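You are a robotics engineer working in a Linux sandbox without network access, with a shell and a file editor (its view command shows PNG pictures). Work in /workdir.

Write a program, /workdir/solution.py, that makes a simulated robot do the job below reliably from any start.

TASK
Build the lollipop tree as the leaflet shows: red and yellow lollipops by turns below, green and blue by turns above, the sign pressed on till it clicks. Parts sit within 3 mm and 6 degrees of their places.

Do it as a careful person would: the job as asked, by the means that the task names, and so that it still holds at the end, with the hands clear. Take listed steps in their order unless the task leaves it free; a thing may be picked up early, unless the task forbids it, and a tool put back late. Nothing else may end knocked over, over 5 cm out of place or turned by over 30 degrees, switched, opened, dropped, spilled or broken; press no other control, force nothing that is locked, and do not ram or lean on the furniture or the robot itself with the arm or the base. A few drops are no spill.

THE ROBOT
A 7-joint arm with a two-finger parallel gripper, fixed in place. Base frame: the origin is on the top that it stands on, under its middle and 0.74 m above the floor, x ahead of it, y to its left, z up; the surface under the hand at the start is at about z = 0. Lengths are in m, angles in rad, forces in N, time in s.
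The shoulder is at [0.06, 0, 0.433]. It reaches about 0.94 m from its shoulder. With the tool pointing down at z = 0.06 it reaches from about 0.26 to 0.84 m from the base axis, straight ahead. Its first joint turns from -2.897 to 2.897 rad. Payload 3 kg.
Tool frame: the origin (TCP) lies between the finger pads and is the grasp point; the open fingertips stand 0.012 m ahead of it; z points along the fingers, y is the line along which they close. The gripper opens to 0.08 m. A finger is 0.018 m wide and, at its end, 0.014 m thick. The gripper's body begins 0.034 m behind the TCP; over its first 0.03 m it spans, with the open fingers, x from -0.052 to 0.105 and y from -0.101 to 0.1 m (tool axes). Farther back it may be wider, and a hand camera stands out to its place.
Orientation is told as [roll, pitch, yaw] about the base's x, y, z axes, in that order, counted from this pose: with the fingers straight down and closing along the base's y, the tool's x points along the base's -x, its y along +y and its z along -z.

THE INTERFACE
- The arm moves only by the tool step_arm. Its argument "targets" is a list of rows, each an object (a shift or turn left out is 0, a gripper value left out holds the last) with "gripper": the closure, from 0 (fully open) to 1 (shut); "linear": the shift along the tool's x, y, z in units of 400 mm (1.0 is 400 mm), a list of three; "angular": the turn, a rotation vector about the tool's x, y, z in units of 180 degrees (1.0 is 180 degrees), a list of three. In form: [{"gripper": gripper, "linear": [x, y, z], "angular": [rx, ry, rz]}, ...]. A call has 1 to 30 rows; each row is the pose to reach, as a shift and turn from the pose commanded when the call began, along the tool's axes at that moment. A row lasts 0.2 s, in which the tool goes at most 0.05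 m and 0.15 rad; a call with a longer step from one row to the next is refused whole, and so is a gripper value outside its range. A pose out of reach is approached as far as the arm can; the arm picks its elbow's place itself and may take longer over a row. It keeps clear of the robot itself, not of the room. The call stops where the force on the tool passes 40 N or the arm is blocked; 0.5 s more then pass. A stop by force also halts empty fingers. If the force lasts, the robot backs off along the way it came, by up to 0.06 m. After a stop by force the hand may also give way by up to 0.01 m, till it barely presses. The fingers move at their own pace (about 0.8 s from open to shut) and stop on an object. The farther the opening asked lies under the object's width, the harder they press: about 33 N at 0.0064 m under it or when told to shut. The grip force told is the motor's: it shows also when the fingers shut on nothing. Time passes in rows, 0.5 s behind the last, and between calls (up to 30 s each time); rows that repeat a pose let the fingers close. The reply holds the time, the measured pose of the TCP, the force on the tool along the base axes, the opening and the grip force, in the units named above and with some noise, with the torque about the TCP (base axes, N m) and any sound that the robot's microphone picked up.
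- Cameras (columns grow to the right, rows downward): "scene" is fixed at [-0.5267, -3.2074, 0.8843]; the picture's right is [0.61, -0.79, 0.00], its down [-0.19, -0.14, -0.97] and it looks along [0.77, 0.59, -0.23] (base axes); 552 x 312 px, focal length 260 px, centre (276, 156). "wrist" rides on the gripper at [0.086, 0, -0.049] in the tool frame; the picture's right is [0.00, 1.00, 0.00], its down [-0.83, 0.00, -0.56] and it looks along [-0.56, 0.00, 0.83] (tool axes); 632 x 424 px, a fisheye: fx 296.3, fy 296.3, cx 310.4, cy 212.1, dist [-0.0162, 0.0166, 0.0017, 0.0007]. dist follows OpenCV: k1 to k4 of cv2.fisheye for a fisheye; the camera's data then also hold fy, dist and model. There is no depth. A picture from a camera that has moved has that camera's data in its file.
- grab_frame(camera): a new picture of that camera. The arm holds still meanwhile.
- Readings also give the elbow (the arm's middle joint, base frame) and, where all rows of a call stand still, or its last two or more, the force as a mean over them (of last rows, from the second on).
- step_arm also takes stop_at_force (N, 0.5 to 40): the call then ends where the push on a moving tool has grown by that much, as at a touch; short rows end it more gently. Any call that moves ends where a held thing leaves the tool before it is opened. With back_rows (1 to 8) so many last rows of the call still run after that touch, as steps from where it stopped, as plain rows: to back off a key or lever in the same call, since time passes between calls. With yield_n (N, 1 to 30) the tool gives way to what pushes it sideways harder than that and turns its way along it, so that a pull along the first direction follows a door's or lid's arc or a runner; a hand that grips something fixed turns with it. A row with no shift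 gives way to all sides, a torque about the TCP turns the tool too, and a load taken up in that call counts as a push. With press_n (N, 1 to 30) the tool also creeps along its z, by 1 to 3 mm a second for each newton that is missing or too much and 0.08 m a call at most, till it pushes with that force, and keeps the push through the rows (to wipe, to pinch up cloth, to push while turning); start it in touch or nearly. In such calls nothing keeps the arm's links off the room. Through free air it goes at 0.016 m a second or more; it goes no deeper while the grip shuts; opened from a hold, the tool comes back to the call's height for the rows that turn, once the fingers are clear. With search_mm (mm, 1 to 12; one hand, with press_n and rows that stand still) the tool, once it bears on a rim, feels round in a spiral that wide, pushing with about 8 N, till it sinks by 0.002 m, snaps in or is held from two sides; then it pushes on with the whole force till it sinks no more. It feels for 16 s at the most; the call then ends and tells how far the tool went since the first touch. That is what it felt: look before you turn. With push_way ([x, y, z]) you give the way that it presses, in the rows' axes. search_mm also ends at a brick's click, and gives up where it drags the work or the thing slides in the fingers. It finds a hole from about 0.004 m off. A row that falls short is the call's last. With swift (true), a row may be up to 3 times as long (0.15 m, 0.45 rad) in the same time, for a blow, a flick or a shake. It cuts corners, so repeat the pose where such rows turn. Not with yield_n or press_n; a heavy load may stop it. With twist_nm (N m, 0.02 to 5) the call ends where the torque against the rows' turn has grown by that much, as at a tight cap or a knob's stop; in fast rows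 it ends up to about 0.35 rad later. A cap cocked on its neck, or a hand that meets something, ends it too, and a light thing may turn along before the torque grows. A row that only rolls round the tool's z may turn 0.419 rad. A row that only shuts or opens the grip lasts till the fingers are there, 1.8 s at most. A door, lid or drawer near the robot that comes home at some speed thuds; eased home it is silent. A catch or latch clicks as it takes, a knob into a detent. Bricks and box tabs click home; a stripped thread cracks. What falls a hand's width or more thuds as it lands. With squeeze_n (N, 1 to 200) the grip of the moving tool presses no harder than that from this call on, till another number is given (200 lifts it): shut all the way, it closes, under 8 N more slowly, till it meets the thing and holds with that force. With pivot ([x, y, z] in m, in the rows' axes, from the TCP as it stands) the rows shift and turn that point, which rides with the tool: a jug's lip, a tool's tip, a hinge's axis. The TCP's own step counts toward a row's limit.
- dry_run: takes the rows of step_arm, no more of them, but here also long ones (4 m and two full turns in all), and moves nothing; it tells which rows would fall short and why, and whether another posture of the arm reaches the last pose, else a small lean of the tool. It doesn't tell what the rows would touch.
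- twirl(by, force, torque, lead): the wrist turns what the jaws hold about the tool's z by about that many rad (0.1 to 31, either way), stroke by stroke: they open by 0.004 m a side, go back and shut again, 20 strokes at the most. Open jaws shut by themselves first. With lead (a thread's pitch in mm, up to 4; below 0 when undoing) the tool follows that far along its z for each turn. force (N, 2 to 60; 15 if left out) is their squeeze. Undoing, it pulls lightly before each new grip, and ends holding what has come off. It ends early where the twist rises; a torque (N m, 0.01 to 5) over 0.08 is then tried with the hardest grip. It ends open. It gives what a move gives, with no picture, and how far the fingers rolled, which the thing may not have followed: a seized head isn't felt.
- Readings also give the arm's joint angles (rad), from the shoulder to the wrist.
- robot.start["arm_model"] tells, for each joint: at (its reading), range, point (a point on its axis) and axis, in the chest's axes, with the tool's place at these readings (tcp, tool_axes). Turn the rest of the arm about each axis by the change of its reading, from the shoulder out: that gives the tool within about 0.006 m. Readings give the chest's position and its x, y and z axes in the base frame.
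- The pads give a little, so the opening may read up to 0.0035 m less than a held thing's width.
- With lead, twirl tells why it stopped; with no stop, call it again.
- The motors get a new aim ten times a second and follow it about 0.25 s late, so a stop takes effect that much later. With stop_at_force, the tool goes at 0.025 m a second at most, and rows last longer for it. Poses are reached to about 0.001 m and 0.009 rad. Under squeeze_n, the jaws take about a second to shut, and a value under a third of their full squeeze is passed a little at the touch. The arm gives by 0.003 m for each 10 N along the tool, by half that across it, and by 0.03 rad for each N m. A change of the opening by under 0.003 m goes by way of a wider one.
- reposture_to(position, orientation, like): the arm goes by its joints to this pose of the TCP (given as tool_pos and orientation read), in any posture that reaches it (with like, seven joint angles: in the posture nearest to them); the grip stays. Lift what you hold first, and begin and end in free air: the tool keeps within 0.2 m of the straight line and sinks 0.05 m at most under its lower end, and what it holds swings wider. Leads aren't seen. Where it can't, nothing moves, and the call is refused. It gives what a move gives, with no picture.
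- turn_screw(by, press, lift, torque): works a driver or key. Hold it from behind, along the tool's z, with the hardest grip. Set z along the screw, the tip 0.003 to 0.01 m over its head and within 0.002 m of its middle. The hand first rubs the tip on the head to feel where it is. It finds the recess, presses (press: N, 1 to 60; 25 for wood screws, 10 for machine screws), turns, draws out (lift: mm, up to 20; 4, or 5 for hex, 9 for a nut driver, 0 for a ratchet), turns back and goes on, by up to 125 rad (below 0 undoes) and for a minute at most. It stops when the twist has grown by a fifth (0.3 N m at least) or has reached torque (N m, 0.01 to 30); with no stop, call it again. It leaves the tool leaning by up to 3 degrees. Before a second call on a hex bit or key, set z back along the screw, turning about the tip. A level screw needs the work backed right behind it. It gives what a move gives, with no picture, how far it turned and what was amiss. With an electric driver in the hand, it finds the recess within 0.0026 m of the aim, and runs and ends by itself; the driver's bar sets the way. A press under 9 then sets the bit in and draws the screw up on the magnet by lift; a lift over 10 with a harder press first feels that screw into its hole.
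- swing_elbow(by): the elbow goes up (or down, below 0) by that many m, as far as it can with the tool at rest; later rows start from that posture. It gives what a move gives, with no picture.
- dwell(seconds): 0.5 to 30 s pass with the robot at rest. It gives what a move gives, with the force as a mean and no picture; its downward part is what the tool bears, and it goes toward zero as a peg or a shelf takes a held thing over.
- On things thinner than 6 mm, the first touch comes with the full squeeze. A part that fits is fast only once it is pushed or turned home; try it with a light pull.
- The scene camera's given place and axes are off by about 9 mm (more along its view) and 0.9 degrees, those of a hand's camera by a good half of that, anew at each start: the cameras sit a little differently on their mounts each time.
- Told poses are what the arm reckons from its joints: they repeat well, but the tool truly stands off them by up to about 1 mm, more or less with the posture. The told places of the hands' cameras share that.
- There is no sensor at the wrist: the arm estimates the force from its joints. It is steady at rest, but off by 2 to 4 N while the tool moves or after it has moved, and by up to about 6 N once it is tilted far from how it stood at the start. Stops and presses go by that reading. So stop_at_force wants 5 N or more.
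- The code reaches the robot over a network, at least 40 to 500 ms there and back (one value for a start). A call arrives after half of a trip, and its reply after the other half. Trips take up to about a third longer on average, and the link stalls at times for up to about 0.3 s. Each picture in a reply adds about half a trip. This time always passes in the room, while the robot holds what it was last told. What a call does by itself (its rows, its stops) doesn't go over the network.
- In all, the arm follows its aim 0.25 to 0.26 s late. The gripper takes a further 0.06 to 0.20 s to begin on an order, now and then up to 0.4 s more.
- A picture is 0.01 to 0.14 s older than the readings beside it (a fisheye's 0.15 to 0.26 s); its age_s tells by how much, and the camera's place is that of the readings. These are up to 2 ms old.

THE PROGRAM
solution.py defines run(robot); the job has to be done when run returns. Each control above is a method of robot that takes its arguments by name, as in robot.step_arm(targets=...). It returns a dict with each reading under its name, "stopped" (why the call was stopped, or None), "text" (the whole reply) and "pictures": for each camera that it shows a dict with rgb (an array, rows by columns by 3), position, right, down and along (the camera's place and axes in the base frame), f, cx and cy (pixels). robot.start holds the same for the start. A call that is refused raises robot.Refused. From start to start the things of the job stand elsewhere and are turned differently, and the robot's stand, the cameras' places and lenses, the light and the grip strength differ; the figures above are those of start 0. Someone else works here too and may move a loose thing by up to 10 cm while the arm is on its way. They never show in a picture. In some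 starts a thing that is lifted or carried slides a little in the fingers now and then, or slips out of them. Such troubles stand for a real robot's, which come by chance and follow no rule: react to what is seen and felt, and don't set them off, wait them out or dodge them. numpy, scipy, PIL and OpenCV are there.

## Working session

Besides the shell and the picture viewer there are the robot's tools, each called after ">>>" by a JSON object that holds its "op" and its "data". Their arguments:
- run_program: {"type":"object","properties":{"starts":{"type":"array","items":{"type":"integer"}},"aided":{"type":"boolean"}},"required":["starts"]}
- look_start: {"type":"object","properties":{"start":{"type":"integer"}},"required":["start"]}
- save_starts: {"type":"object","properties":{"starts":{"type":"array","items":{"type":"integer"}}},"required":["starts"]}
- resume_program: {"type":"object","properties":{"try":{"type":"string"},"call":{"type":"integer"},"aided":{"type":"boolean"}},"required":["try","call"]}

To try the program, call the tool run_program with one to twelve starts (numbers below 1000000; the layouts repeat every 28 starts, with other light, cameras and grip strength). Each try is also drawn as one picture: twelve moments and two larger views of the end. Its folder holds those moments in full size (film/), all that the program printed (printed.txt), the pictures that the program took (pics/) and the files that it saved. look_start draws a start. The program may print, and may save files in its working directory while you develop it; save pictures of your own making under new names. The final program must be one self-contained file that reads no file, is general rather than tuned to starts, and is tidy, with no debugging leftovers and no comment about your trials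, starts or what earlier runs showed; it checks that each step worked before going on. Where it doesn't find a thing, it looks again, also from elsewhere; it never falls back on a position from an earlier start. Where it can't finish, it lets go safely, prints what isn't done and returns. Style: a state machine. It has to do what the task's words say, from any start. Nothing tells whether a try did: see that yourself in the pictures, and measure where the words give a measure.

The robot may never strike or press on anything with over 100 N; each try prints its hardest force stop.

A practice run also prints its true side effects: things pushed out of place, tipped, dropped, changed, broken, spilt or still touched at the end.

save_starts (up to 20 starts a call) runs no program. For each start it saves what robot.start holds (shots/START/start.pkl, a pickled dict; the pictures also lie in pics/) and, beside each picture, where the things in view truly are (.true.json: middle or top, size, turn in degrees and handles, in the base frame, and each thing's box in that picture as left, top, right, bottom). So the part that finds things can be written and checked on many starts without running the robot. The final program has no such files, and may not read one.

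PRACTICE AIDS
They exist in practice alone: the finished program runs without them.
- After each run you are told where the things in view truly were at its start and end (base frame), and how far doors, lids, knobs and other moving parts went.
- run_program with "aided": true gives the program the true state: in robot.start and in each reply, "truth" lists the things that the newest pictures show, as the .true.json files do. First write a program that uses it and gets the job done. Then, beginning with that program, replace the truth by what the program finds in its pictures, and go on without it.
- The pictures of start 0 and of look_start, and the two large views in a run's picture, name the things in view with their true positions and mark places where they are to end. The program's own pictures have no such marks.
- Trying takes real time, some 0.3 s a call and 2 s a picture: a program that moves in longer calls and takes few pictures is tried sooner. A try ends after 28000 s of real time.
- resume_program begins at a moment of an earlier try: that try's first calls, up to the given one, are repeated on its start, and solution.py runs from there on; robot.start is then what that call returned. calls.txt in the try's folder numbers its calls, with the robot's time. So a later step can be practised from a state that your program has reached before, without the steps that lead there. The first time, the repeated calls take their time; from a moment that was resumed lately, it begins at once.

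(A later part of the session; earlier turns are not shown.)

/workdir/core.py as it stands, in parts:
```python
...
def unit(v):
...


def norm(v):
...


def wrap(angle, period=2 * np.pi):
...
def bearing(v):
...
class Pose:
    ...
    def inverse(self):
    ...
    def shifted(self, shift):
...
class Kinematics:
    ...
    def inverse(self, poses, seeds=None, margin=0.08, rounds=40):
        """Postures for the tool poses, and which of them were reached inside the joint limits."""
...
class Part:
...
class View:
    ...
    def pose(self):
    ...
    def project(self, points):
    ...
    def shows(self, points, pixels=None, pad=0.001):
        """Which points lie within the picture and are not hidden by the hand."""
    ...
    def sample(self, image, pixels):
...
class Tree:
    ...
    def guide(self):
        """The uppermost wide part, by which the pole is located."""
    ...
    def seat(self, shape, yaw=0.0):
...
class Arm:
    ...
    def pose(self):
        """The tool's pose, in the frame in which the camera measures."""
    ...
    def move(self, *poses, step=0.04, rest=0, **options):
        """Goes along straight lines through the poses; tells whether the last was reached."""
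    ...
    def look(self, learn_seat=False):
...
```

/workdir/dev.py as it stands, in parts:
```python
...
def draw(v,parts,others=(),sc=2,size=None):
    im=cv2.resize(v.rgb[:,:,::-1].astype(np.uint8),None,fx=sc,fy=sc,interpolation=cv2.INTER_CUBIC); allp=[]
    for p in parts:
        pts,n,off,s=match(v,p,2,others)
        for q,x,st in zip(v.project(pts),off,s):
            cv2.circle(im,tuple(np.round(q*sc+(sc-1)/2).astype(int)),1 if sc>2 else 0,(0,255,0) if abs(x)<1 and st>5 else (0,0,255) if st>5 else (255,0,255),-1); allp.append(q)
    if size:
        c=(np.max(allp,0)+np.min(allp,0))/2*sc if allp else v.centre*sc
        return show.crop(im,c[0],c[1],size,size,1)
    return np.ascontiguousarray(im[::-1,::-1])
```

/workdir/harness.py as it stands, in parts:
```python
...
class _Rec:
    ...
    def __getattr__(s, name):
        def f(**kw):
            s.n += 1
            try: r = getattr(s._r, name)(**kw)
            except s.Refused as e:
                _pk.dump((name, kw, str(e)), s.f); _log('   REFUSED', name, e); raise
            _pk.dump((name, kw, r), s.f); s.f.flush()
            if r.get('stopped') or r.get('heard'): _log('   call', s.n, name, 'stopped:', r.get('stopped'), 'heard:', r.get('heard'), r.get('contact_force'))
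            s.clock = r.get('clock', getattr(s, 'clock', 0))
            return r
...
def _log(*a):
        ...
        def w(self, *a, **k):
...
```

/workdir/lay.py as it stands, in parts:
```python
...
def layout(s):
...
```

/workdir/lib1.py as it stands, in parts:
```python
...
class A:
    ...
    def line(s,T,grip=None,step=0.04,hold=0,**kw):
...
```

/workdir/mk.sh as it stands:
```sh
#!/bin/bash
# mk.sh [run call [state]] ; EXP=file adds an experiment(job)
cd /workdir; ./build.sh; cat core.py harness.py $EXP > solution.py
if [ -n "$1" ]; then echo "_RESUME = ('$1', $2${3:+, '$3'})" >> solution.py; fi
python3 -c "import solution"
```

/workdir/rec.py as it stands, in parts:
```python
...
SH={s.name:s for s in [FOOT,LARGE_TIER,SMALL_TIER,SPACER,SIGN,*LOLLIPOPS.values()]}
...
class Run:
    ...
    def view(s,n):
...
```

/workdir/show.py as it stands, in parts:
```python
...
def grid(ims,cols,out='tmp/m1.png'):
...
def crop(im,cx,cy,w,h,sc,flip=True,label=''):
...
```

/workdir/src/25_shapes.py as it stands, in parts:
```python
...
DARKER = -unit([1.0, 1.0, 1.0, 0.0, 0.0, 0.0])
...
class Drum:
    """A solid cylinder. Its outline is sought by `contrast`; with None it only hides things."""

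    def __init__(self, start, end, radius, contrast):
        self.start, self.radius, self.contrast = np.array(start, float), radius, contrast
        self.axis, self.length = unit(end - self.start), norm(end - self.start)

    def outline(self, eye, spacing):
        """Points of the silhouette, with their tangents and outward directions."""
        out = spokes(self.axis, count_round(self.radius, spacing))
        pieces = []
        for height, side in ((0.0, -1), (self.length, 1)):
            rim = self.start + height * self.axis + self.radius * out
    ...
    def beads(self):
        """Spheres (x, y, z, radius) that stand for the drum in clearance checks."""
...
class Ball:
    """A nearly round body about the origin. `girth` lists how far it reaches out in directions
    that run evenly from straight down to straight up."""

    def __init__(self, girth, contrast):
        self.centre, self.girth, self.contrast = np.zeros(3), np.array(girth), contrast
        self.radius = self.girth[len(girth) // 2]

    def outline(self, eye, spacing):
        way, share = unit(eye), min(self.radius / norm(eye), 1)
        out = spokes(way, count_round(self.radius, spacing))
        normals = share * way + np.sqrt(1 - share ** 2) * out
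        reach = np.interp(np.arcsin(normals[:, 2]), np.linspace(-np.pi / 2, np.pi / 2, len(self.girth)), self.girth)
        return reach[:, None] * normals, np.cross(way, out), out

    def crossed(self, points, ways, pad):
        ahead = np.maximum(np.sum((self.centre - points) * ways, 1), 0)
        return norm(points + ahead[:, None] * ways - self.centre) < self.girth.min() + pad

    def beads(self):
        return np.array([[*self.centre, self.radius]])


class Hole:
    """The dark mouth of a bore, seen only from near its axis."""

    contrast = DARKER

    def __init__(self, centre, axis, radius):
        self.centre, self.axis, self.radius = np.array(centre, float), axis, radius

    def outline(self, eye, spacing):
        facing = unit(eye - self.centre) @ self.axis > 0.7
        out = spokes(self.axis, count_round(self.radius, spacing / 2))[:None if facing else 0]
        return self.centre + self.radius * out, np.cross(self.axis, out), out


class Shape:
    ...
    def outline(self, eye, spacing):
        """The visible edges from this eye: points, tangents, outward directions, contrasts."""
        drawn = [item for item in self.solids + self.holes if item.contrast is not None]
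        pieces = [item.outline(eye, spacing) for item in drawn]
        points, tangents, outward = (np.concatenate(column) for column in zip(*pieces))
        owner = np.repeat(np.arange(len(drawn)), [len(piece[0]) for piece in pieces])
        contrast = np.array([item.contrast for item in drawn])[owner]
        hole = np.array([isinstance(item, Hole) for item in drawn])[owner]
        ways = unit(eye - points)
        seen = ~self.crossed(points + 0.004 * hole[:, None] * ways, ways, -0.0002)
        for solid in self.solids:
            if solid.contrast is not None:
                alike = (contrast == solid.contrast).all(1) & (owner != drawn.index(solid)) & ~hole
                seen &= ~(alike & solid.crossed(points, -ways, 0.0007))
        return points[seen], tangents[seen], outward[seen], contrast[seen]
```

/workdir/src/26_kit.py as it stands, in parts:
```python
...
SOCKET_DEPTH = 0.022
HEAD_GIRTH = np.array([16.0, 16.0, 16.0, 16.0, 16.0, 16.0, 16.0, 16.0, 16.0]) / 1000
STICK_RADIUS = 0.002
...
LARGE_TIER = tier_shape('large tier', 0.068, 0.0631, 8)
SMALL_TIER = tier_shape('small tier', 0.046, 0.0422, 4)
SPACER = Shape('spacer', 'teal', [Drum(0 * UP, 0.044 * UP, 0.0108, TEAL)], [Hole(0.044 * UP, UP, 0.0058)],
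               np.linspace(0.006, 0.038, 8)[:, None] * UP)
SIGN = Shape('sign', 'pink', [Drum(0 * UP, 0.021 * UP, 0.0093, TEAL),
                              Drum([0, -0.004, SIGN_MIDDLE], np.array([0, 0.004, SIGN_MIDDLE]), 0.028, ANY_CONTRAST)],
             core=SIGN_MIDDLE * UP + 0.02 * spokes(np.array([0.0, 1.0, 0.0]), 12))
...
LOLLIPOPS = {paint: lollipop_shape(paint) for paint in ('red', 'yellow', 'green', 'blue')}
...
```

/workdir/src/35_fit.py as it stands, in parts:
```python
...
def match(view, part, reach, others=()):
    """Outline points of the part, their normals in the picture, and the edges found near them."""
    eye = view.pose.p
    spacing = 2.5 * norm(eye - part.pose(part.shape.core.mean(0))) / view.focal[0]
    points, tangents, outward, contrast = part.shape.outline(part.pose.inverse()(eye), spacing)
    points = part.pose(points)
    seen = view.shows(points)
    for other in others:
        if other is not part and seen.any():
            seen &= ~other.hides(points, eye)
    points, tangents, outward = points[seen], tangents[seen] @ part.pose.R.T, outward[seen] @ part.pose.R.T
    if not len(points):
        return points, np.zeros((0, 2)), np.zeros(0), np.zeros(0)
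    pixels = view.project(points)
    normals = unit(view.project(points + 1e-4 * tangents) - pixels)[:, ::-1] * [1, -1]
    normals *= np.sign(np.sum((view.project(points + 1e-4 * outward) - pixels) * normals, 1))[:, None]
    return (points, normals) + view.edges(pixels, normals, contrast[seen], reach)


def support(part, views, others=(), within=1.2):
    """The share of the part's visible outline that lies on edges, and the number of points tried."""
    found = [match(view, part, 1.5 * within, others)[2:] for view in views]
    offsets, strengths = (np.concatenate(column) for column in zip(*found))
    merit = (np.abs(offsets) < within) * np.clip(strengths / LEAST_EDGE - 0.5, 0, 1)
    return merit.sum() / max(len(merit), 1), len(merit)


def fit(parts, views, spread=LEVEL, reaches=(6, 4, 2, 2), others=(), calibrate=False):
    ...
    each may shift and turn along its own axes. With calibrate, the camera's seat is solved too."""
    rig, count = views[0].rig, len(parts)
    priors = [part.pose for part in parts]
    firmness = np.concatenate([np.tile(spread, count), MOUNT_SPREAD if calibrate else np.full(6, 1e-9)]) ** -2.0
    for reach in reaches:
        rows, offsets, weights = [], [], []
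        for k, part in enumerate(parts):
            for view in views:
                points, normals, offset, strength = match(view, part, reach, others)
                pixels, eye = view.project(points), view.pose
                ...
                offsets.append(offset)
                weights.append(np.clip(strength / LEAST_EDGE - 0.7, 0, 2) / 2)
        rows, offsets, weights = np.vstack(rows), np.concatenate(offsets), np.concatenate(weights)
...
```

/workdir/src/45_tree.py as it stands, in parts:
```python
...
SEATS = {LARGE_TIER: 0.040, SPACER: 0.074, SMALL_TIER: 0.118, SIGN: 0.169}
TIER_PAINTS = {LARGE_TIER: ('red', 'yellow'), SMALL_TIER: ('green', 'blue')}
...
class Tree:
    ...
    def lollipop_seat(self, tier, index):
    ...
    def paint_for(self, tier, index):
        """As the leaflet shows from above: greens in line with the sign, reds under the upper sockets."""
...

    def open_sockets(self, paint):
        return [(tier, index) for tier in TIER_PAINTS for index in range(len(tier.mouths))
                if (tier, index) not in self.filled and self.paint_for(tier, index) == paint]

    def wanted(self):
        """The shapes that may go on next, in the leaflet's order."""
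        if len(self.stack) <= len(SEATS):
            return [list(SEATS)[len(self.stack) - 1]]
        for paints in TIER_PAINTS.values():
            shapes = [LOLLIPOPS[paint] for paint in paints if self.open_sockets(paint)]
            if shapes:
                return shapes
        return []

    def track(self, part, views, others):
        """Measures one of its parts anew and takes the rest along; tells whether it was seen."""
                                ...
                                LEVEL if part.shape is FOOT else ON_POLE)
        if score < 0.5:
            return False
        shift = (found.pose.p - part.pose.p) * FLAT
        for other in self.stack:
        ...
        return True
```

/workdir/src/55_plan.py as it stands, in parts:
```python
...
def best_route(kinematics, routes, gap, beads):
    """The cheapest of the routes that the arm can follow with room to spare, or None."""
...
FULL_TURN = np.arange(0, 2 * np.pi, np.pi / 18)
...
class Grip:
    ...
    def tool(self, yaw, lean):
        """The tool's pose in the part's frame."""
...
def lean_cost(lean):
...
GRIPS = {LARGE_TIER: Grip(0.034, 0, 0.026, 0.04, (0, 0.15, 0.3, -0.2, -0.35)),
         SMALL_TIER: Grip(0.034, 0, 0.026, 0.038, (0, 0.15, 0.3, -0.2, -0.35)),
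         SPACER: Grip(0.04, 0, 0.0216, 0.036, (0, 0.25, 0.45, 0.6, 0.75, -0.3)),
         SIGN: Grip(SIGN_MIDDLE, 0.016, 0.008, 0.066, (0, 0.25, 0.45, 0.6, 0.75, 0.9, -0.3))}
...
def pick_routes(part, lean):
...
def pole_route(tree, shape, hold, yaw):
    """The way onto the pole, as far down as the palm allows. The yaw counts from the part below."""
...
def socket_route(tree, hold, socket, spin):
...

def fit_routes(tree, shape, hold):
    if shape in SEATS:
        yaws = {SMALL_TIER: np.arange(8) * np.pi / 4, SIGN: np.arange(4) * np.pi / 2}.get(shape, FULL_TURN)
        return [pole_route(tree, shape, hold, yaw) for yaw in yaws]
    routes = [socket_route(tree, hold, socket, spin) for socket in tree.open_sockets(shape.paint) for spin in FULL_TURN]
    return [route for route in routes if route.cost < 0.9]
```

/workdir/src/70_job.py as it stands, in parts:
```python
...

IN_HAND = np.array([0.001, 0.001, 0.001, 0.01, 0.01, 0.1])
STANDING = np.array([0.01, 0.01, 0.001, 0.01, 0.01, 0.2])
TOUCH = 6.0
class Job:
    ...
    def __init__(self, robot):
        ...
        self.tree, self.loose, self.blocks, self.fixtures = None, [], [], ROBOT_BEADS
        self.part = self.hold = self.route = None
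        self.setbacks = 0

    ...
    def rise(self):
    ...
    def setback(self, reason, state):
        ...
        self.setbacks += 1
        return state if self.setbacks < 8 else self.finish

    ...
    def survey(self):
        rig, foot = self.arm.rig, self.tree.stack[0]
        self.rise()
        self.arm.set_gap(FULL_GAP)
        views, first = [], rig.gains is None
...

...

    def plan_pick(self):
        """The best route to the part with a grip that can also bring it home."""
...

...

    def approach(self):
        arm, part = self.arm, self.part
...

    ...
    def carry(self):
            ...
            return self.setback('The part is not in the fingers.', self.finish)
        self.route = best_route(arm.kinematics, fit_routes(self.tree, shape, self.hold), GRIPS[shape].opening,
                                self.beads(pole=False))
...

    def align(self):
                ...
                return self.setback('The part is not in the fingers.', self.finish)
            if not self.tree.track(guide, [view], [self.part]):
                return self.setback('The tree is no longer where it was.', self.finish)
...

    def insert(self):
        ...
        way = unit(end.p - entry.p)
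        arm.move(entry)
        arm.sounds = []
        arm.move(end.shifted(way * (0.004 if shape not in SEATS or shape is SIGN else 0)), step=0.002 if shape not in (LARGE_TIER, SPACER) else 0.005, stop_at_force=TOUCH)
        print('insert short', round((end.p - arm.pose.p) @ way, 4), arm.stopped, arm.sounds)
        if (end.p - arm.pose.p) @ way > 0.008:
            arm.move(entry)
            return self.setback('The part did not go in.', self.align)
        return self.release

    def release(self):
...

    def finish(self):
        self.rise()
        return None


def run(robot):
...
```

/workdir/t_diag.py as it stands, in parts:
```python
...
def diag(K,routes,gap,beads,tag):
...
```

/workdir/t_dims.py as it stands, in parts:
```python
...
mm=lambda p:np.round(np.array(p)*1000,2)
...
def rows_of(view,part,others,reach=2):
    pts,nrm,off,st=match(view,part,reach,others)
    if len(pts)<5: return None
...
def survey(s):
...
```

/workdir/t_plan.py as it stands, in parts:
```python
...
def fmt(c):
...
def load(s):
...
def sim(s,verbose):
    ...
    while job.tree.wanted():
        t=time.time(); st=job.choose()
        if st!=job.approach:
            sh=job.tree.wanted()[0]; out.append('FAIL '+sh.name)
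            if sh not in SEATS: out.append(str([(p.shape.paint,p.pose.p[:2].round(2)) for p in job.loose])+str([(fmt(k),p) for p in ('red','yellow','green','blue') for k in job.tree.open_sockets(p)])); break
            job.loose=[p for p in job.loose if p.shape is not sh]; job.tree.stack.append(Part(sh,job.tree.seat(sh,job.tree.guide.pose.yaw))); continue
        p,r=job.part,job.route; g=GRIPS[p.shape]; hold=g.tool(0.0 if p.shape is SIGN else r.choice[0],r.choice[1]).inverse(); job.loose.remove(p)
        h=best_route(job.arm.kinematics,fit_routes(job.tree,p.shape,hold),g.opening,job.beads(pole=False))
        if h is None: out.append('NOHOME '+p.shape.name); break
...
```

View /workdir/tmp/m1.png

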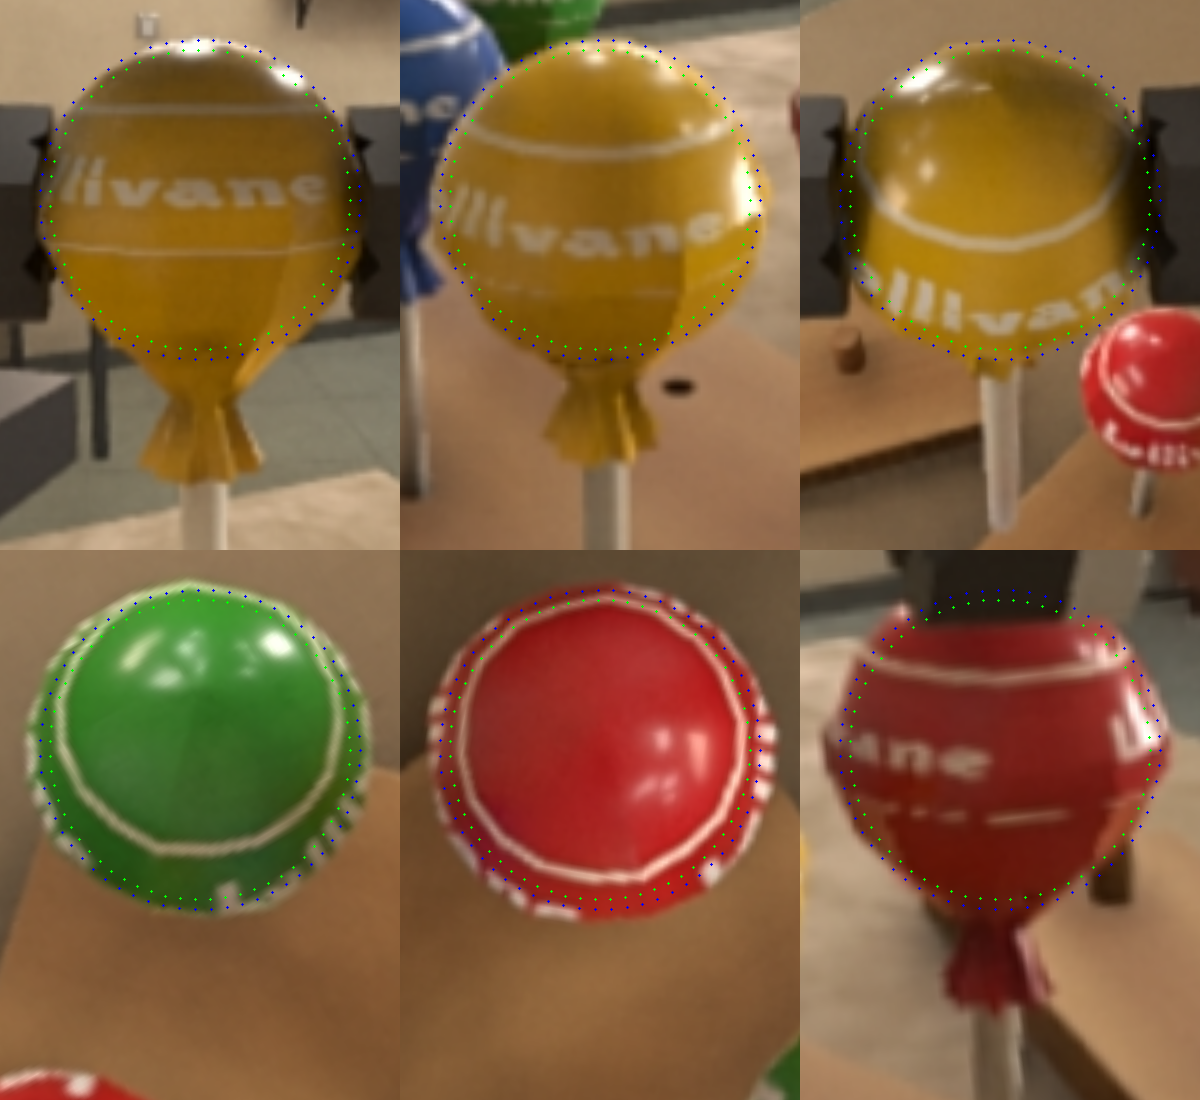

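```bash
cd /workdir; python3 - <<'E'
def sub(f,*pairs):
    s=open(f).read()
    for a,b in zip(pairs[::2],pairs[1::2]):
        assert a in s,(f,a); s=s.replace(a,b)
    open(f,'w').write(s)
open('ed.py','w').write('''def sub(f,*pairs):
    s=open(f).read()
    for a,b in zip(pairs[::2],pairs[1::2]):
        assert a in s,(f,a); s=s.replace(a,b)
    open(f,'w').write(s)
''')
sub('src/26_kit.py',"[16.0, 16.0, 16.0, 16.0, 16.0, 16.0, 16.0, 16.0, 16.0]","[16.0, 16.0, 15.9, 16.2, 16.9, 16.4, 16.1, 16.2, 16.2]")
sub('src/25_shapes.py','''    """A solid cylinder. Its outline is sought by `contrast`; with None it only hides things."""
''','''    """A solid cylinder. Its outline is sought by `contrast`; with None it only hides things."""

    trust = 1.0
''','''that run evenly from straight down to straight up."""
''','''that run evenly from straight down to straight up. Being wrapped, it is not quite true."""

    trust = 0.15
''',"    contrast = DARKER\n","    contrast, trust = DARKER, 1.0\n",
"points, tangents, outward directions, contrasts.","points, tangents, outward directions, contrasts, trust.",
"        hole = np.array([isinstance(item, Hole) for item in drawn])[owner]\n","        trust = np.array([item.trust for item in drawn])[owner]\n        hole = np.array([isinstance(item, Hole) for item in drawn])[owner]\n",
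"outward[seen], contrast[seen]","outward[seen], contrast[seen], trust[seen]")
sub('src/35_fit.py',"points, tangents, outward, contrast = part","points, tangents, outward, contrast, trust = part",
"return points, np.zeros((0, 2)), np.zeros(0), np.zeros(0)","return points, np.zeros((0, 2)), trust[seen], np.zeros(0), np.zeros(0)",
"return (points, normals) + view.edges","return (points, normals, trust[seen]) + view.edges",
"others)[2:] for view","others)[3:] for view",
"points, normals, offset, strength = match","points, normals, trust, offset, strength = match",
"weights.append(np.clip(","weights.append(trust * np.clip(")
sub('dev.py',"pts,n,off,s=match","pts,n,_,off,s=match")
sub('t_dims.py',"pts,nrm,off,st=match","pts,nrm,_,off,st=match")
sub('src/45_tree.py','''    def open_sockets(self, paint):
        return [(tier, index) for tier in TIER_PAINTS for index in range(len(tier.mouths))
                if (tier, index) not in self.filled and self.paint_for(tier, index) == paint]
''','''    def open_sockets(self):
        """The empty sockets of the lowest tier that has any. Those on the robot's side, which
        leave the arm the least choice, come first."""
        for tier in TIER_PAINTS:
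            sockets = [(tier, index) for index in range(len(tier.mouths)) if (tier, index) not in self.filled]
            if sockets:
                return sorted(sockets, key=lambda socket: norm(self.lollipop_seat(*socket).p))
        return []
''','''        """The shapes that may go on next, in the leaflet's order."""
        if len(self.stack) <= len(SEATS):
            return [list(SEATS)[len(self.stack) - 1]]
        for paints in TIER_PAINTS.values():
            shapes = [LOLLIPOPS[paint] for paint in paints if self.open_sockets(paint)]
            if shapes:
                return shapes
        return []
''','''        """What may go on next, in the leaflet's order: shapes, each with its socket if it has one."""
        if len(self.stack) <= len(SEATS):
            return [(list(SEATS)[len(self.stack) - 1], None)]
        return [(LOLLIPOPS[self.paint_for(*socket)], socket) for socket in self.open_sockets()]
''','''        if score < 0.5:
            return False
''','''        if support(found, views, others)[1] < 40:
            return None
        if score < 0.5:
            return False
''')
sub('src/55_plan.py','''def fit_routes(tree, shape, hold):
    if shape in SEATS:
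        yaws = {SMALL_TIER: np.arange(8) * np.pi / 4, SIGN: np.arange(4) * np.pi / 2}.get(shape, FULL_TURN)
        return [pole_route(tree, shape, hold, yaw) for yaw in yaws]
    routes = [socket_route(tree, hold, socket, spin) for socket in tree.open_sockets(shape.paint) for spin in FULL_TURN]
''','''def fit_routes(tree, shape, hold, socket):
    if socket is None:
        eighths, foot = np.arange(8) * np.pi / 4, tree.stack[0].pose
        yaws = {LARGE_TIER: eighths + np.pi / 8 + bearing(foot.p) - foot.yaw, SMALL_TIER: eighths, SIGN: eighths[::2]}
        return [pole_route(tree, shape, hold, yaw) for yaw in yaws.get(shape, FULL_TURN)]
    routes = [socket_route(tree, hold, socket, spin) for spin in FULL_TURN]
''')
s=open('src/70_job.py').read()
a=s.index("    def plan_pick(self):"); b=s.index("    def approach(self):")
s=s[:a]+'''    def plan_pick(self, shape, socket):
        """The loose part of this shape that is best taken home, and the route to it."""
        grip, kinematics, best, best_cost = GRIPS[shape], self.arm.kinematics, (None, None), np.inf
        around, at_tree = self.beads(), self.beads(pole=False)
        for lean in grip.leans:
            if lean_cost(lean) + 0.2 >= best_cost:
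                break
            routes = fit_routes(self.tree, shape, grip.tool(0.0, lean).inverse(), socket)
            home = best_route(kinematics, routes, grip.opening, at_tree)
            for part in self.loose:
                if home and part.shape is shape and lean_cost(lean) + home.cost + 0.2 < best_cost:
                    pick = best_route(kinematics, pick_routes(part, lean), grip.opening, around)
                    if pick and lean_cost(lean) + home.cost + pick.cost < best_cost:
                        best, best_cost = (part, pick), lean_cost(lean) + home.cost + pick.cost
        return best

    def choose(self):
        wanted = self.tree.wanted()
        if not wanted:
            return self.finish
        for shape, self.socket in wanted:
            self.part, self.route = self.plan_pick(shape, self.socket)
            if self.route:
                return self.approach
        return self.setback('No part to go on with was found within reach.', self.survey)

'''+s[b:]
open('src/70_job.py','w').write(s)
sub('src/70_job.py',"fit_routes(self.tree, shape, self.hold), GRIPS","fit_routes(self.tree, shape, self.hold, self.socket), GRIPS",
"self.part = self.hold = self.route = None","self.part = self.hold = self.route = self.socket = None",
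"if not self.tree.track(guide, [view], [self.part]):","if self.tree.track(guide, [view], [self.part]) is False:",
"STANDING = np.array([0.01, 0.01, 0.001,","STANDING = np.array([0.01, 0.01, 0.0004,",
"IN_HAND = np.array([0.001, 0.001, 0.001, 0.01, 0.01, 0.1])","IN_HAND = np.array([0.0005, 0.0005, 0.0005, 0.01, 0.01, 0.1])",
"""        arm.move(entry)
        arm.sounds = []
        arm.move(end.shifted(way * (0.004 if shape not in SEATS or shape is SIGN else 0)), step=0.002 if shape not in (LARGE_TIER, SPACER) else 0.005, stop_at_force=TOUCH)
        print('insert short', round((end.p - arm.pose.p) @ way, 4), arm.stopped, arm.sounds)
        if (end.p - arm.pose.p) @ way > 0.008:
            arm.move(entry)
            return self.setback('The part did not go in.', self.align)
        return self.release
""","""        ahead = unit(entry.R[:, 0] - way * (entry.R[:, 0] @ way))
        beside = np.cross(way, ahead)
        for a, b in ((0, 0), (1, 0), (-1, 0), (0, 1), (0, -1), (2, 0), (-2, 0)):
            shift = 0.0013 * (a * ahead + b * beside)
            arm.move(entry.shifted(shift))
            arm.sounds = []
            arm.move(end.shifted(shift + way * (0.004 if shape not in SEATS or shape is SIGN else 0)), step=0.002 if shape not in (LARGE_TIER, SPACER) else 0.005, stop_at_force=TOUCH)
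            _log('   insert short', a, b, round((end.p - arm.pose.p) @ way, 4), arm.sounds)
            if (end.p - arm.pose.p) @ way < 0.008:
                return self.release
            arm.look()
        arm.move(entry)
        return self.setback('The part did not go in.', self.finish)
""",
"""    def finish(self):
        self.rise()
""","""    def finish(self):
        self.arm.look()
        self.rise()
        self.arm.look()
""",
"""        rig, foot = self.arm.rig, self.tree.stack[0]
        self.rise()
""","""        rig, foot, self.part = self.arm.rig, self.tree.stack[0], None
        self.rise()
""","return state if self.setbacks < 8","return state if self.setbacks < 4")
sub('t_plan.py',"sh=job.tree.wanted()[0]; out","sh=job.tree.wanted()[0][0]; out","+str([(fmt(k),p) for p in ('red','yellow','green','blue') for k in job.tree.open_sockets(p)])","+str([(fmt(k),p.paint) for p,k in job.tree.wanted()])","fit_routes(job.tree,p.shape,hold)","fit_routes(job.tree,p.shape,hold,job.socket)","st=job.choose()","job.setbacks=0; st=job.choose()")
sub('harness.py',"r.get('stopped'), 'heard:'","(r.get('stopped') or '')[:60], 'heard:'")
E
./mk.sh; (OMP_NUM_THREADS=1 python3 t_plan.py 0 1 2 3 6 > tmp/plan1.txt 2>&1 &) ; OMP_NUM_THREADS=1 python3 t_plan.py 10 11 15 18 21 27 | grep -v '^No part'; sleep 5; grep -v '^No part' tmp/plan1.txt
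```

```text
10 26s 0.0/0.0 0.1/0.0<0.45,0.0> 0.1/0.0<0.15,0.0> 0.2/0.0<0.45,0.0> 0.0/0.2<-0.2,0> 0.1/0.1<-0.2,0> 0.0/0.1 0.0/0.2 0.5/0.3<-0.38,0> 0.5/0.2<-0.38,0> 2.6/0.0<0.4,0> FAIL red lollipop [('red', array([0.23, 0.06])), ('green', array([0.64, 0.06])), ('green', array([0.22, 0.11])), ('blue', array([0.68, 0.1 ])), ('blue', array([0.28, 0.07]))][('(l 1.0)', 'red')]
11 18s 1.6/0.0<-0.2,0.0> 0.0/0.0<0.25,0.0> 0.0/0.0 0.4/0.0<0.6,0.0> 0.0/1.0 0.0/0.4<-0.38,0> 0.0/0.1 0.3/1.0<-0.2,0> 1.4/0.2<-0.38,0> 2.0/2.1<-0.38,0> FAIL red lollipop [('red', array([0.2 , 0.12])), ('yellow', array([0.19, 0.17])), ('green', array([0.29, 0.18])), ('green', array([0.81, 0.06])), ('blue', array([0.24, 0.13])), ('blue', array([0.78, 0.12]))][('(l 4.0)', 'red'), ('(l 5.0)', 'yellow')]
15 34s 0.0/0.0 0.2/0.0<-0.3,0.0> 0.0/0.0 0.1/0.0<0.45,0.0> 0.1/0.0<-0.2,0> 0.0/0.1<-0.2,0> 0.0/0.1 0.0/0.1 0.3/0.1<0.4,0> 0.1/0.2<-0.38,0> 2.5/0.3<-0.38,0> 0.9/0.2<-0.38,0> 0.0/0.1 0.0/0.0 0.5/0.3<0.4,0> 0.6/0.3<0.6,0>
18 23s 0.0/0.0 0.0/0.0<0.25,0.0> 0.0/0.0 0.2/0.0<0.25,0.0> 0.1/0.1<-0.2,0> 0.0/0.5 0.0/0.1 0.0/0.1 1.0/0.0<-0.2,0> 0.4/0.1<-0.2,0> 0.2/0.2<-0.38,0> FAIL red lollipop [('red', array([ 0.29, -0.03])), ('green', array([ 0.58, -0.42])), ('green', array([ 0.33, -0.  ])), ('blue', array([ 0.65, -0.44])), ('blue', array([ 0.32, -0.07]))][('(l 3.0)', 'red')]
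21 29s 0.0/0.0 1.3/0.0<0.45,0.0> 0.1/0.0 0.3/0.0<0.75,0.0> 0.1/0.0<-0.2,0> 0.0/0.0<-0.2,0> 0.0/0.1 0.0/0.1 0.5/0.3<-0.38,0> 0.2/0.2<-0.38,0> 1.4/0.2<-0.38,0> FAIL red lollipop [('red', array([ 0.22, -0.12])), ('green', array([ 0.47, -0.37])), ('green', array([ 0.25, -0.07])), ('blue', array([ 0.54, -0.41])), ('blue', array([ 0.27, -0.14]))][('(l 2.0)', 'red')]
27 41s 1.5/0.0<-0.2,0.0> 0.0/0.0<0.25,0.0> 0.0/0.0 0.4/0.0<0.75,0.0> 0.1/0.7<-0.2,0> 0.1/0.4<-0.38,0> 0.0/0.1 0.0/0.3 1.0/0.1<-0.2,0> 1.1/0.2<-0.38,0> 1.8/0.0<-0.2,0> 1.4/0.0<0.2,0> 0.0/0.8<-0.2,0> 0.0/0.2 0.3/0.4<-0.2,0> 0.5/0.0<0.4,0>
0 39s FAIL large tier 0.0/0.0<0.25,0.0> 0.0/0.0 0.3/0.0<0.6,0.0> 0.6/0.9<-0.38,0> 0.1/0.5<-0.2,0> 0.0/0.3<-0.2,0> 0.0/0.1 0.0/0.5 1.4/0.0<0.2,0> 1.8/0.0<0.2,0> 2.2/0.2<-0.38,0> 0.0/0.6<-0.2,0> 0.0/0.2 0.3/0.0<0.4,0> 0.1/0.1<0.6,0>
1 21s 0.0/0.0 0.1/0.0<0.45,0.0> 0.0/0.0 0.4/0.0<0.45,0.0> 0.1/0.1<-0.2,0> 0.0/0.1<-0.2,0> 0.0/0.1 0.0/0.1 1.0/0.1<-0.2,0> 1.6/0.1<0.2,0> 1.4/0.0<0.2,0> 1.5/0.2<-0.38,0> 0.0/0.2 0.0/0.1 0.2/0.0<0.4,0> 0.4/0.1<-0.2,0>
2 33s 0.0/0.0 0.4/0.0<0.45,0.0> 0.0/0.0 0.3/0.0<-0.3,0.0> 0.0/0.2<-0.2,0> 0.0/0.6 0.0/0.2 0.1/0.1 0.1/0.4<0.6,0> 0.7/0.0<0.6,0> 1.7/0.2<-0.38,0> FAIL red lollipop [('red', array([0.21, 0.01])), ('green', array([ 0.57, -0.45])), ('green', array([0.24, 0.05])), ('blue', array([ 0.63, -0.49])), ('blue', array([ 0.25, -0.02]))][('(l 6.0)', 'red')]
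3 30s 0.0/0.0 0.0/0.0<0.25,0.0> 0.1/0.0 0.0/0.0<0.25,0.0> 0.1/0.1<-0.2,0> 0.0/0.0<-0.2,0> 0.0/0.1 0.0/0.1 0.9/0.0<0.6,0> 0.3/0.5<0.8,0> 1.5/0.3<0.6,0> FAIL red lollipop [('red', array([ 0.19, -0.02])), ('green', array([ 0.56, -0.44])), ('green', array([ 0.24, -0.  ])), ('blue', array([ 0.63, -0.43])), ('blue', array([ 0.2 , -0.07]))][('(l 0.0)', 'red')]
6 27s 2.3/0.0<0.3,0.0> 0.2/0.0 0.0/0.0 0.0/0.0<0.45,0.0> 0.0/0.5 0.0/0.1<-0.2,0> 0.3/0.0<-0.2,0> 0.5/0.0<-0.2,0> 1.9/0.2<0.2,0> 0.0/0.0<0.2,0> 0.3/0.2<-0.38,0> FAIL red lollipop [('red', array([0.53, 0.7 ])), ('green', array([0.04, 0.37])), ('green', array([0.57, 0.67])), ('blue', array([0.06, 0.31])), ('blue', array([0.5 , 0.67]))][('(l 7.0)', 'red')]
```

```bash
cd /workdir; cat > t_d3.py <<'E'
from t_diag import *
job=load(int(sys.argv[1])); K=job.arm.kinematics; b=bearing(job.tree.guide.pose.p); print('foot',job.tree.guide.pose.p)
for sh in SEATS: job.tree.stack.append(Part(sh,job.tree.seat(sh,b+np.pi/8))); job.loose=[p for p in job.loose if p.shape is not sh]
g=GRIPS[LOLLIPOPS['red']]; pit=(-0.38,-0.2,0,0.2,0.4,0.6,0.8)
def c(r): return f'{r.cost:4.1f}' if r else '   -'
for k in range(8):
    job.tree.filled={(LARGE_TIER,j):('red','yellow')[j%2] for j in range(8) if j!=k}
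    print('socket',f'{np.degrees(wrap(np.pi/8+k*np.pi/4)):5.0f}',*[c(best_route(K,fit_routes(job.tree,LOLLIPOPS['red'],g.tool(0,(p,0)).inverse(),(LARGE_TIER,k)),g.opening,job.beads(pole=False))) for p in pit])
job.tree.filled={}
for part in job.loose:
    print(part.shape.paint[:3],part.pose.p[:2],*[c(best_route(K,pick_routes(part,(p,0)),g.opening,job.beads())) for p in pit])
part=min(job.loose,key=lambda p:norm(p.pose.p))
for p in pit: diag(K,pick_routes(part,(p,0)),g.opening,job.beads(),p)
E
OMP_NUM_THREADS=1 python3 t_d3.py 10 > tmp/a.txt & OMP_NUM_THREADS=1 python3 t_d3.py 3 > tmp/b.txt; wait; cat tmp/a.txt tmp/b.txt
```

```text
foot [ 0.47  0.28 -0.  ]
socket    22  0.3  0.2  0.0  0.0  0.0  1.4    -
socket    67  0.5  0.2  0.2  0.2  0.3  0.3  0.7
socket   113  0.1  0.0  0.2  0.5  0.5  0.5  0.6
socket   157  0.2  0.1  0.9  1.8  2.4  3.4    -
socket  -157  0.3  0.3  0.6  1.2  0.8  0.9  1.3
socket  -113  0.2  0.0  0.1  0.1  0.2  0.2  0.2
socket   -67  0.1  0.0  0.0  0.0  0.0  0.2  0.2
socket   -23  0.2  0.0  0.0  0.0  0.0  0.0  0.2
red [0.73 0.11]  0.2  0.0  0.0  0.4  1.6    -    -
red [0.31 0.13]  0.5  1.7    -  1.7  0.7  0.8    -
red [0.68 0.06]  1.1  0.3  0.0  0.3    -    -    -
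red [0.23 0.06]    -    -    -    -    -    -    -
yel [0.64 0.1 ]  0.4  0.1  0.0  0.1  0.5    -    -
yel [0.32 0.08]  1.0  1.4    -  1.4  0.9  0.8    -
yel [0.27 0.12]    -    -    -    -    -    -    -
yel [0.73 0.06]  0.1  0.0  0.0  0.3  1.1    -    -
gre [0.64 0.06]  1.1  0.3  0.0  0.1  1.1    -    -
gre [0.22 0.11]    -    -    -    -    -    -    -
blu [0.68 0.1 ]  1.0  0.3  0.0  0.3  2.3    -    -
blu [0.28 0.07]    -    -    -    -    -    -    -
-0.38 n 36 room 1 max 0.34 | k3 ik 0 link 0 | k2 ik 0 link 0 | k1 ik 0 link 0 | k0 ik 0 link 0 []
-0.2 n 36 room 5 max 0.85 | k3 ik 4 link 4 [ 0.9   0.37 -0.33  2.94  2.58  0.39  0.1 ] | k2 ik 4 link 4 | k1 ik 2 link 2 | k0 ik 0 link 0 []
0 n 36 room 4 max 0.85 | k3 ik 0 link 0 | k2 ik 0 link 0 | k1 ik 0 link 0 | k0 ik 0 link 0 []
0.2 n 36 room 3 max 0.53 | k3 ik 2 link 2 [ 0.06  0.38  0.01  2.91 -1.8   0.17 -2.3 ] | k2 ik 2 link 2 | k1 ik 2 link 2 | k0 ik 0 link 0 []
0.4 n 36 room 0 max -0.23 | k3 ik 0 link 0 | k2 ik 0 link 0 | k1 ik 0 link 0 | k0 ik 0 link 0 []
0.6 n 36 room 0 max -0.47 | k3 ik 0 link 0 | k2 ik 0 link 0 | k1 ik 0 link 0 | k0 ik 0 link 0 []
0.8 n 36 room 0 max -0.77 | k3 ik 0 link 0 | k2 ik 0 link 0 | k1 ik 0 link 0 | k0 ik 0 link 0 []
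foot [ 0.55 -0.16 -0.  ]
socket    22  0.3  0.2  0.0  0.0  0.0  1.9    -
socket    67  0.5  0.1  0.3  0.3  0.4  0.5  1.0
socket   113  0.1  0.0  0.1  0.3  0.3  0.3  0.3
socket   157  0.2  0.1  0.5  0.9  0.9  1.0  1.3
socket  -157  0.3  0.2  0.5  0.8  0.5  0.6  0.7
socket  -113  0.2  0.0  0.1  0.1  0.1  0.2  0.2
socket   -67  0.1  0.0  0.0  0.0  0.1  0.2  0.5
socket   -23  0.2  0.0  0.0  0.0  0.0  0.3  1.6
red [ 0.67 -0.45]  1.1  0.0  0.0  0.4    -    -    -
red [ 0.27 -0.1 ]    -    -    -    -    -  0.9  0.9
red [ 0.61 -0.47]  1.1  0.3  0.0  0.3  1.1    -    -
red [ 0.19 -0.02]    -    -    -    -    -    -    -
yel [ 0.59 -0.4 ]  0.5  0.1  0.0  0.1  0.6    -    -
yel [ 0.65 -0.49]  2.1  0.3  0.0  0.3    -    -    -
yel [ 0.22 -0.11]    -    -    -    -    -    -    -
yel [ 0.25 -0.05]    -    -    -    -    -    -    -
gre [ 0.56 -0.44]  0.3  0.3  0.0  0.1  0.4    -    -
gre [ 0.24 -0.  ]    -    -    -    -    -    -    -
blu [ 0.63 -0.43]  1.0  0.3  0.0  0.3  2.5    -    -
blu [ 0.2  -0.07]    -    -    -    -    -    -    -
-0.38 n 36 room 0 max -1.40 | k3 ik 0 link 0 | k2 ik 0 link 0 | k1 ik 0 link 0 | k0 ik 0 link 0 []
-0.2 n 36 room 0 max -0.99 | k3 ik 0 link 0 | k2 ik 0 link 0 | k1 ik 0 link 0 | k0 ik 0 link 0 []
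0 n 36 room 0 max -0.43 | k3 ik 0 link 0 | k2 ik 0 link 0 | k1 ik 0 link 0 | k0 ik 0 link 0 []
0.2 n 36 room 0 max -0.78 | k3 ik 0 link 0 | k2 ik 0 link 0 | k1 ik 0 link 0 | k0 ik 0 link 0 []
0.4 n 36 room 0 max -1.09 | k3 ik 0 link 0 | k2 ik 0 link 0 | k1 ik 0 link 0 | k0 ik 0 link 0 []
0.6 n 36 room 0 max -1.48 | k3 ik 0 link 0 | k2 ik 0 link 0 | k1 ik 0 link 0 | k0 ik 0 link 0 []
0.8 n 36 room 0 max -1.61 | k3 ik 0 link 0 | k2 ik 0 link 0 | k1 ik 0 link 0 | k0 ik 0 link 0 []
```

```bash
cd /workdir; python3 - <<'E'
from lay import *
np.set_printoptions(precision=3,suppress=True)
for s in range(28):
    if s==16: continue
    L=layout(s); out=[]
    lol=sorted([np.array(t['centre'][:2]) for t in L if t['name']=='large lollipop'],key=lambda p:norm(p-[.06,0]))
    def g(n):
        x=[np.array(t['centre'][:2]) for t in L if t['name']==n]
        return f"{x[0][0]:.2f},{x[0][1]:.2f}({norm(x[0]-[.06,0]):.2f})" if x else '?'
    print(s,len(lol),'near',lol[0] if lol else '',f"{norm(lol[0]-[.06,0]):.2f} far {norm(lol[-1]-[.06,0]):.2f}" if lol else '','F',g('tree foot'),'L',g('large tier'),'S',g('small tier'),'sp',g('spacer tube'),'sg',g('swirl sign'))
E
```

```text
0 12 near [0.21  0.161] 0.22 far 0.70 F 0.49,0.08(0.44) L 0.26,0.00(0.20) S 0.67,-0.04(0.61) sp 0.84,-0.06(0.78) sg 0.91,-0.06(0.85)
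1 12 near [ 0.326 -0.076] 0.28 far 0.65 F 0.53,-0.18(0.50) L 0.74,-0.23(0.71) S 0.51,0.02(0.45) sp 0.33,0.11(0.29) sg 0.28,0.16(0.27)
2 12 near [0.212 0.009] 0.15 far 0.79 F 0.53,-0.13(0.49) L 0.72,-0.28(0.72) S 0.47,0.03(0.41) sp 0.36,0.08(0.31) sg ?
3 12 near [ 0.19  -0.023] 0.13 far 0.77 F 0.55,-0.16(0.51) L 0.75,-0.27(0.74) S 0.44,0.03(0.38) sp 0.40,0.15(0.37) sg 0.35,0.21(0.36)
4 12 near [ 0.232 -0.025] 0.17 far 0.78 F 0.55,-0.15(0.51) L 0.73,-0.22(0.71) S 0.47,-0.00(0.41) sp 0.39,0.18(0.37) sg ?
5 12 near [ 0.262 -0.099] 0.22 far 0.78 F 0.56,-0.12(0.51) L 0.76,-0.26(0.74) S 0.39,0.03(0.33) sp 0.32,0.14(0.30) sg ?
6 12 near [0.044 0.266] 0.27 far 0.85 F 0.34,0.43(0.52) L 0.22,0.18(0.24) S 0.54,0.45(0.65) sp 0.60,0.55(0.77) sg 0.67,0.57(0.83)
7 10 near [0.219 0.229] 0.28 far 0.74 F 0.49,0.09(0.44) L 0.27,0.02(0.21) S 0.63,-0.00(0.57) sp 0.74,-0.02(0.68) sg 0.81,-0.02(0.75)
8 12 near [ 0.223 -0.159] 0.23 far 0.69 F 0.53,-0.15(0.49) L 0.73,-0.26(0.72) S 0.45,0.02(0.39) sp 0.35,0.13(0.32) sg ?
9 12 near [0.22  0.242] 0.29 far 0.80 F 0.47,0.13(0.43) L 0.29,0.05(0.23) S 0.67,-0.00(0.61) sp 0.82,0.03(0.76) sg ?
10 12 near [0.229 0.063] 0.18 far 0.68 F 0.47,0.28(0.50) L 0.72,0.30(0.73) S 0.29,0.27(0.36) sp 0.17,0.29(0.31) sg 0.10,0.31(0.32)
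11 12 near [0.198 0.123] 0.18 far 0.77 F 0.51,0.06(0.45) L 0.28,-0.06(0.23) S 0.70,-0.05(0.64) sp 0.84,-0.06(0.79) sg 0.91,-0.04(0.85)
12 8 near [0.225 0.213] 0.27 far 0.69 F 0.45,0.06(0.40) L 0.26,0.06(0.21) S 0.66,-0.03(0.60) sp 0.82,0.11(0.77) sg 0.89,0.08(0.83)
13 12 near [0.204 0.148] 0.21 far 0.79 F 0.46,0.12(0.42) L 0.29,-0.01(0.23) S 0.66,0.09(0.61) sp 0.79,0.09(0.73) sg ?
14 12 near [0.251 0.002] 0.19 far 0.71 F 0.55,-0.18(0.52) L 0.72,-0.28(0.72) S 0.48,0.01(0.42) sp 0.43,0.15(0.40) sg ?
15 12 near [0.225 0.146] 0.22 far 0.70 F 0.52,0.29(0.54) L 0.72,0.33(0.73) S 0.33,0.34(0.44) sp 0.17,0.30(0.32) sg 0.10,0.30(0.30)
17 12 near [ 0.284 -0.007] 0.22 far 0.78 F 0.57,-0.14(0.53) L 0.74,-0.25(0.72) S 0.46,0.07(0.41) sp 0.34,0.14(0.31) sg ?
18 12 near [ 0.29  -0.033] 0.23 far 0.78 F 0.55,-0.11(0.50) L 0.72,-0.23(0.70) S 0.46,0.07(0.40) sp 0.37,0.17(0.35) sg 0.31,0.21(0.33)
19 12 near [0.222 0.005] 0.16 far 0.78 F 0.52,-0.15(0.48) L 0.70,-0.31(0.71) S 0.45,0.02(0.39) sp 0.36,0.13(0.33) sg ?
20 12 near [ 0.306 -0.011] 0.25 far 0.78 F 0.48,-0.16(0.45) L 0.72,-0.28(0.72) S 0.52,0.02(0.46) sp 0.39,0.13(0.36) sg ?
21 12 near [ 0.246 -0.071] 0.20 far 0.67 F 0.56,-0.12(0.52) L 0.69,-0.29(0.70) S 0.43,0.07(0.38) sp 0.30,0.03(0.24) sg 0.25,0.08(0.21)
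22 12 near [0.211 0.158] 0.22 far 0.82 F 0.49,0.07(0.44) L 0.29,-0.03(0.23) S 0.68,-0.07(0.62) sp ? sg ?
23 12 near [ 0.253 -0.06 ] 0.20 far 0.73 F 0.53,-0.15(0.49) L 0.71,-0.26(0.70) S 0.45,0.01(0.39) sp 0.38,0.10(0.33) sg ?
24 11 near [0.281 0.158] 0.27 far 0.83 F 0.54,0.02(0.48) L 0.32,-0.02(0.26) S 0.70,-0.06(0.64) sp 0.84,-0.09(0.78) sg 0.89,-0.04(0.83)
25 12 near [0.208 0.185] 0.24 far 0.71 F 0.50,0.04(0.44) L 0.29,-0.07(0.25) S 0.70,-0.08(0.64) sp 0.85,0.07(0.80) sg ?
26 12 near [0.287 0.13 ] 0.26 far 0.79 F 0.52,0.08(0.47) L 0.28,-0.01(0.22) S 0.70,0.00(0.64) sp ? sg 0.89,0.03(0.83)
27 12 near [0.27  0.119] 0.24 far 0.73 F 0.51,0.07(0.45) L 0.29,-0.04(0.23) S 0.74,-0.04(0.68) sp 0.87,0.03(0.81) sg 0.93,-0.01(0.87)
```

```bash
cd /workdir; python3 - <<'E'
from t_dims import *
vs,P=survey(3); w=pickle.load(open('worlds/3.pk','rb')); L=[Part(SH[n],p) for n,p in w['loose'] if 'lolli' in n and p.p[0]<.35]
for p in L: print(p.shape.paint,mm(p.pose.p))
ims=[]; c=np.array([.2,-.04,.08])
for v in vs:
    if v.shows(c[None])[0]:
        im=v.rgb[:,:,::-1].astype(np.uint8); sc=3; im=cv2.resize(im,None,fx=sc,fy=sc,interpolation=cv2.INTER_CUBIC)
        for z in (.07,.1):
            for q in v.project(np.array([[.175,y,z] for y in np.arange(-.13,.221,.01)])): cv2.circle(im,tuple((q*sc+1).astype(int)),1,(0,255,0),-1)
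        q=v.project(c)*sc; ims.append(np.ascontiguousarray(show.crop(im,q[0],q[1],600,500,1)))
print(len(ims)); show.grid(ims[:4],2)
E
```

```text
red [266.53 -96.22  89.  ]
red [188.35 -19.82  89.  ]
yellow [ 218.54 -112.19   89.  ]
yellow [249.41 -52.5   89.  ]
green [236.94  -4.5   89.  ]
blue [202.76 -65.3   89.  ]
6
```

View /workdir/tmp/m1.png

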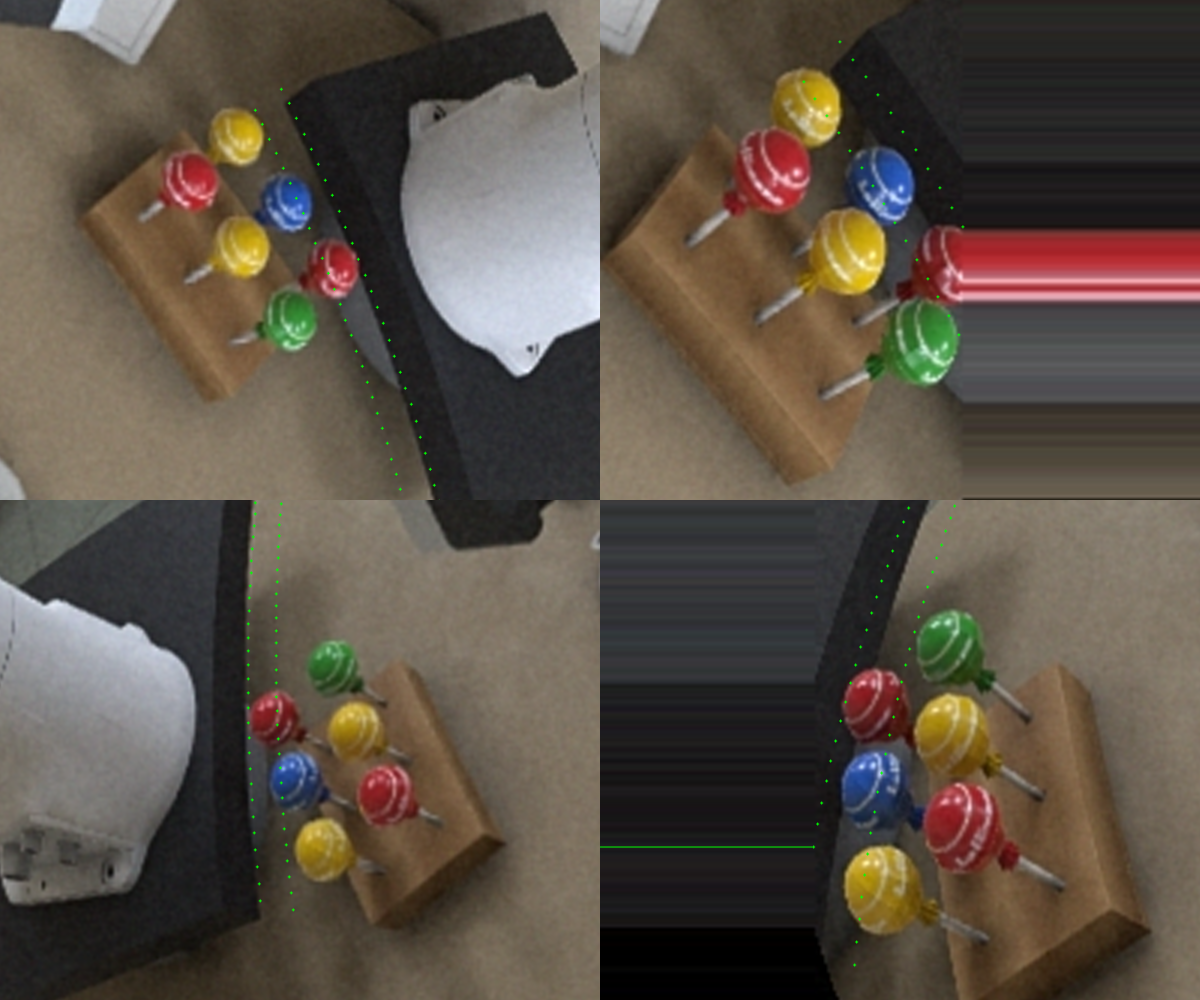

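```bash
cd /workdir; python3 - <<'E'
from t_dims import *
vs,P=survey(3); ims=[]
# rectify onto z=0.1 plane
g=np.mgrid[0.0:0.24:0.0005,-0.2:0.3:0.0005]; pts=np.stack([g[0],g[1],np.full_like(g[0],0.1)],-1)
for v in vs:
    if v.shows(np.array([[.15,0,.1]]))[0]:
        im=np.clip(v.sample(v.rgb,v.project(pts))[:,:,::-1]*1.7,0,255).astype(np.uint8)*v.shows(pts)[...,None].astype(np.uint8); im=np.ascontiguousarray(im)
        for x in (.1,.125,.15,.175): cv2.line(im,(0,int(x*2000)),(1000,int(x*2000)),(0,255,0),1) if x!=.15 else [cv2.circle(im,(k,300),1,(0,0,255),-1) for k in range(0,1000,20)]
        ims.append(cv2.resize(im[100:420],None,fx=.65,fy=.65,interpolation=cv2.INTER_AREA)); print(v.pose.p)
show.grid(ims[:6],2)
E
```

```text
[ 0.58 -0.02  0.48]
[ 0.51 -0.29  0.48]
[ 0.65 -0.19  0.31]
```

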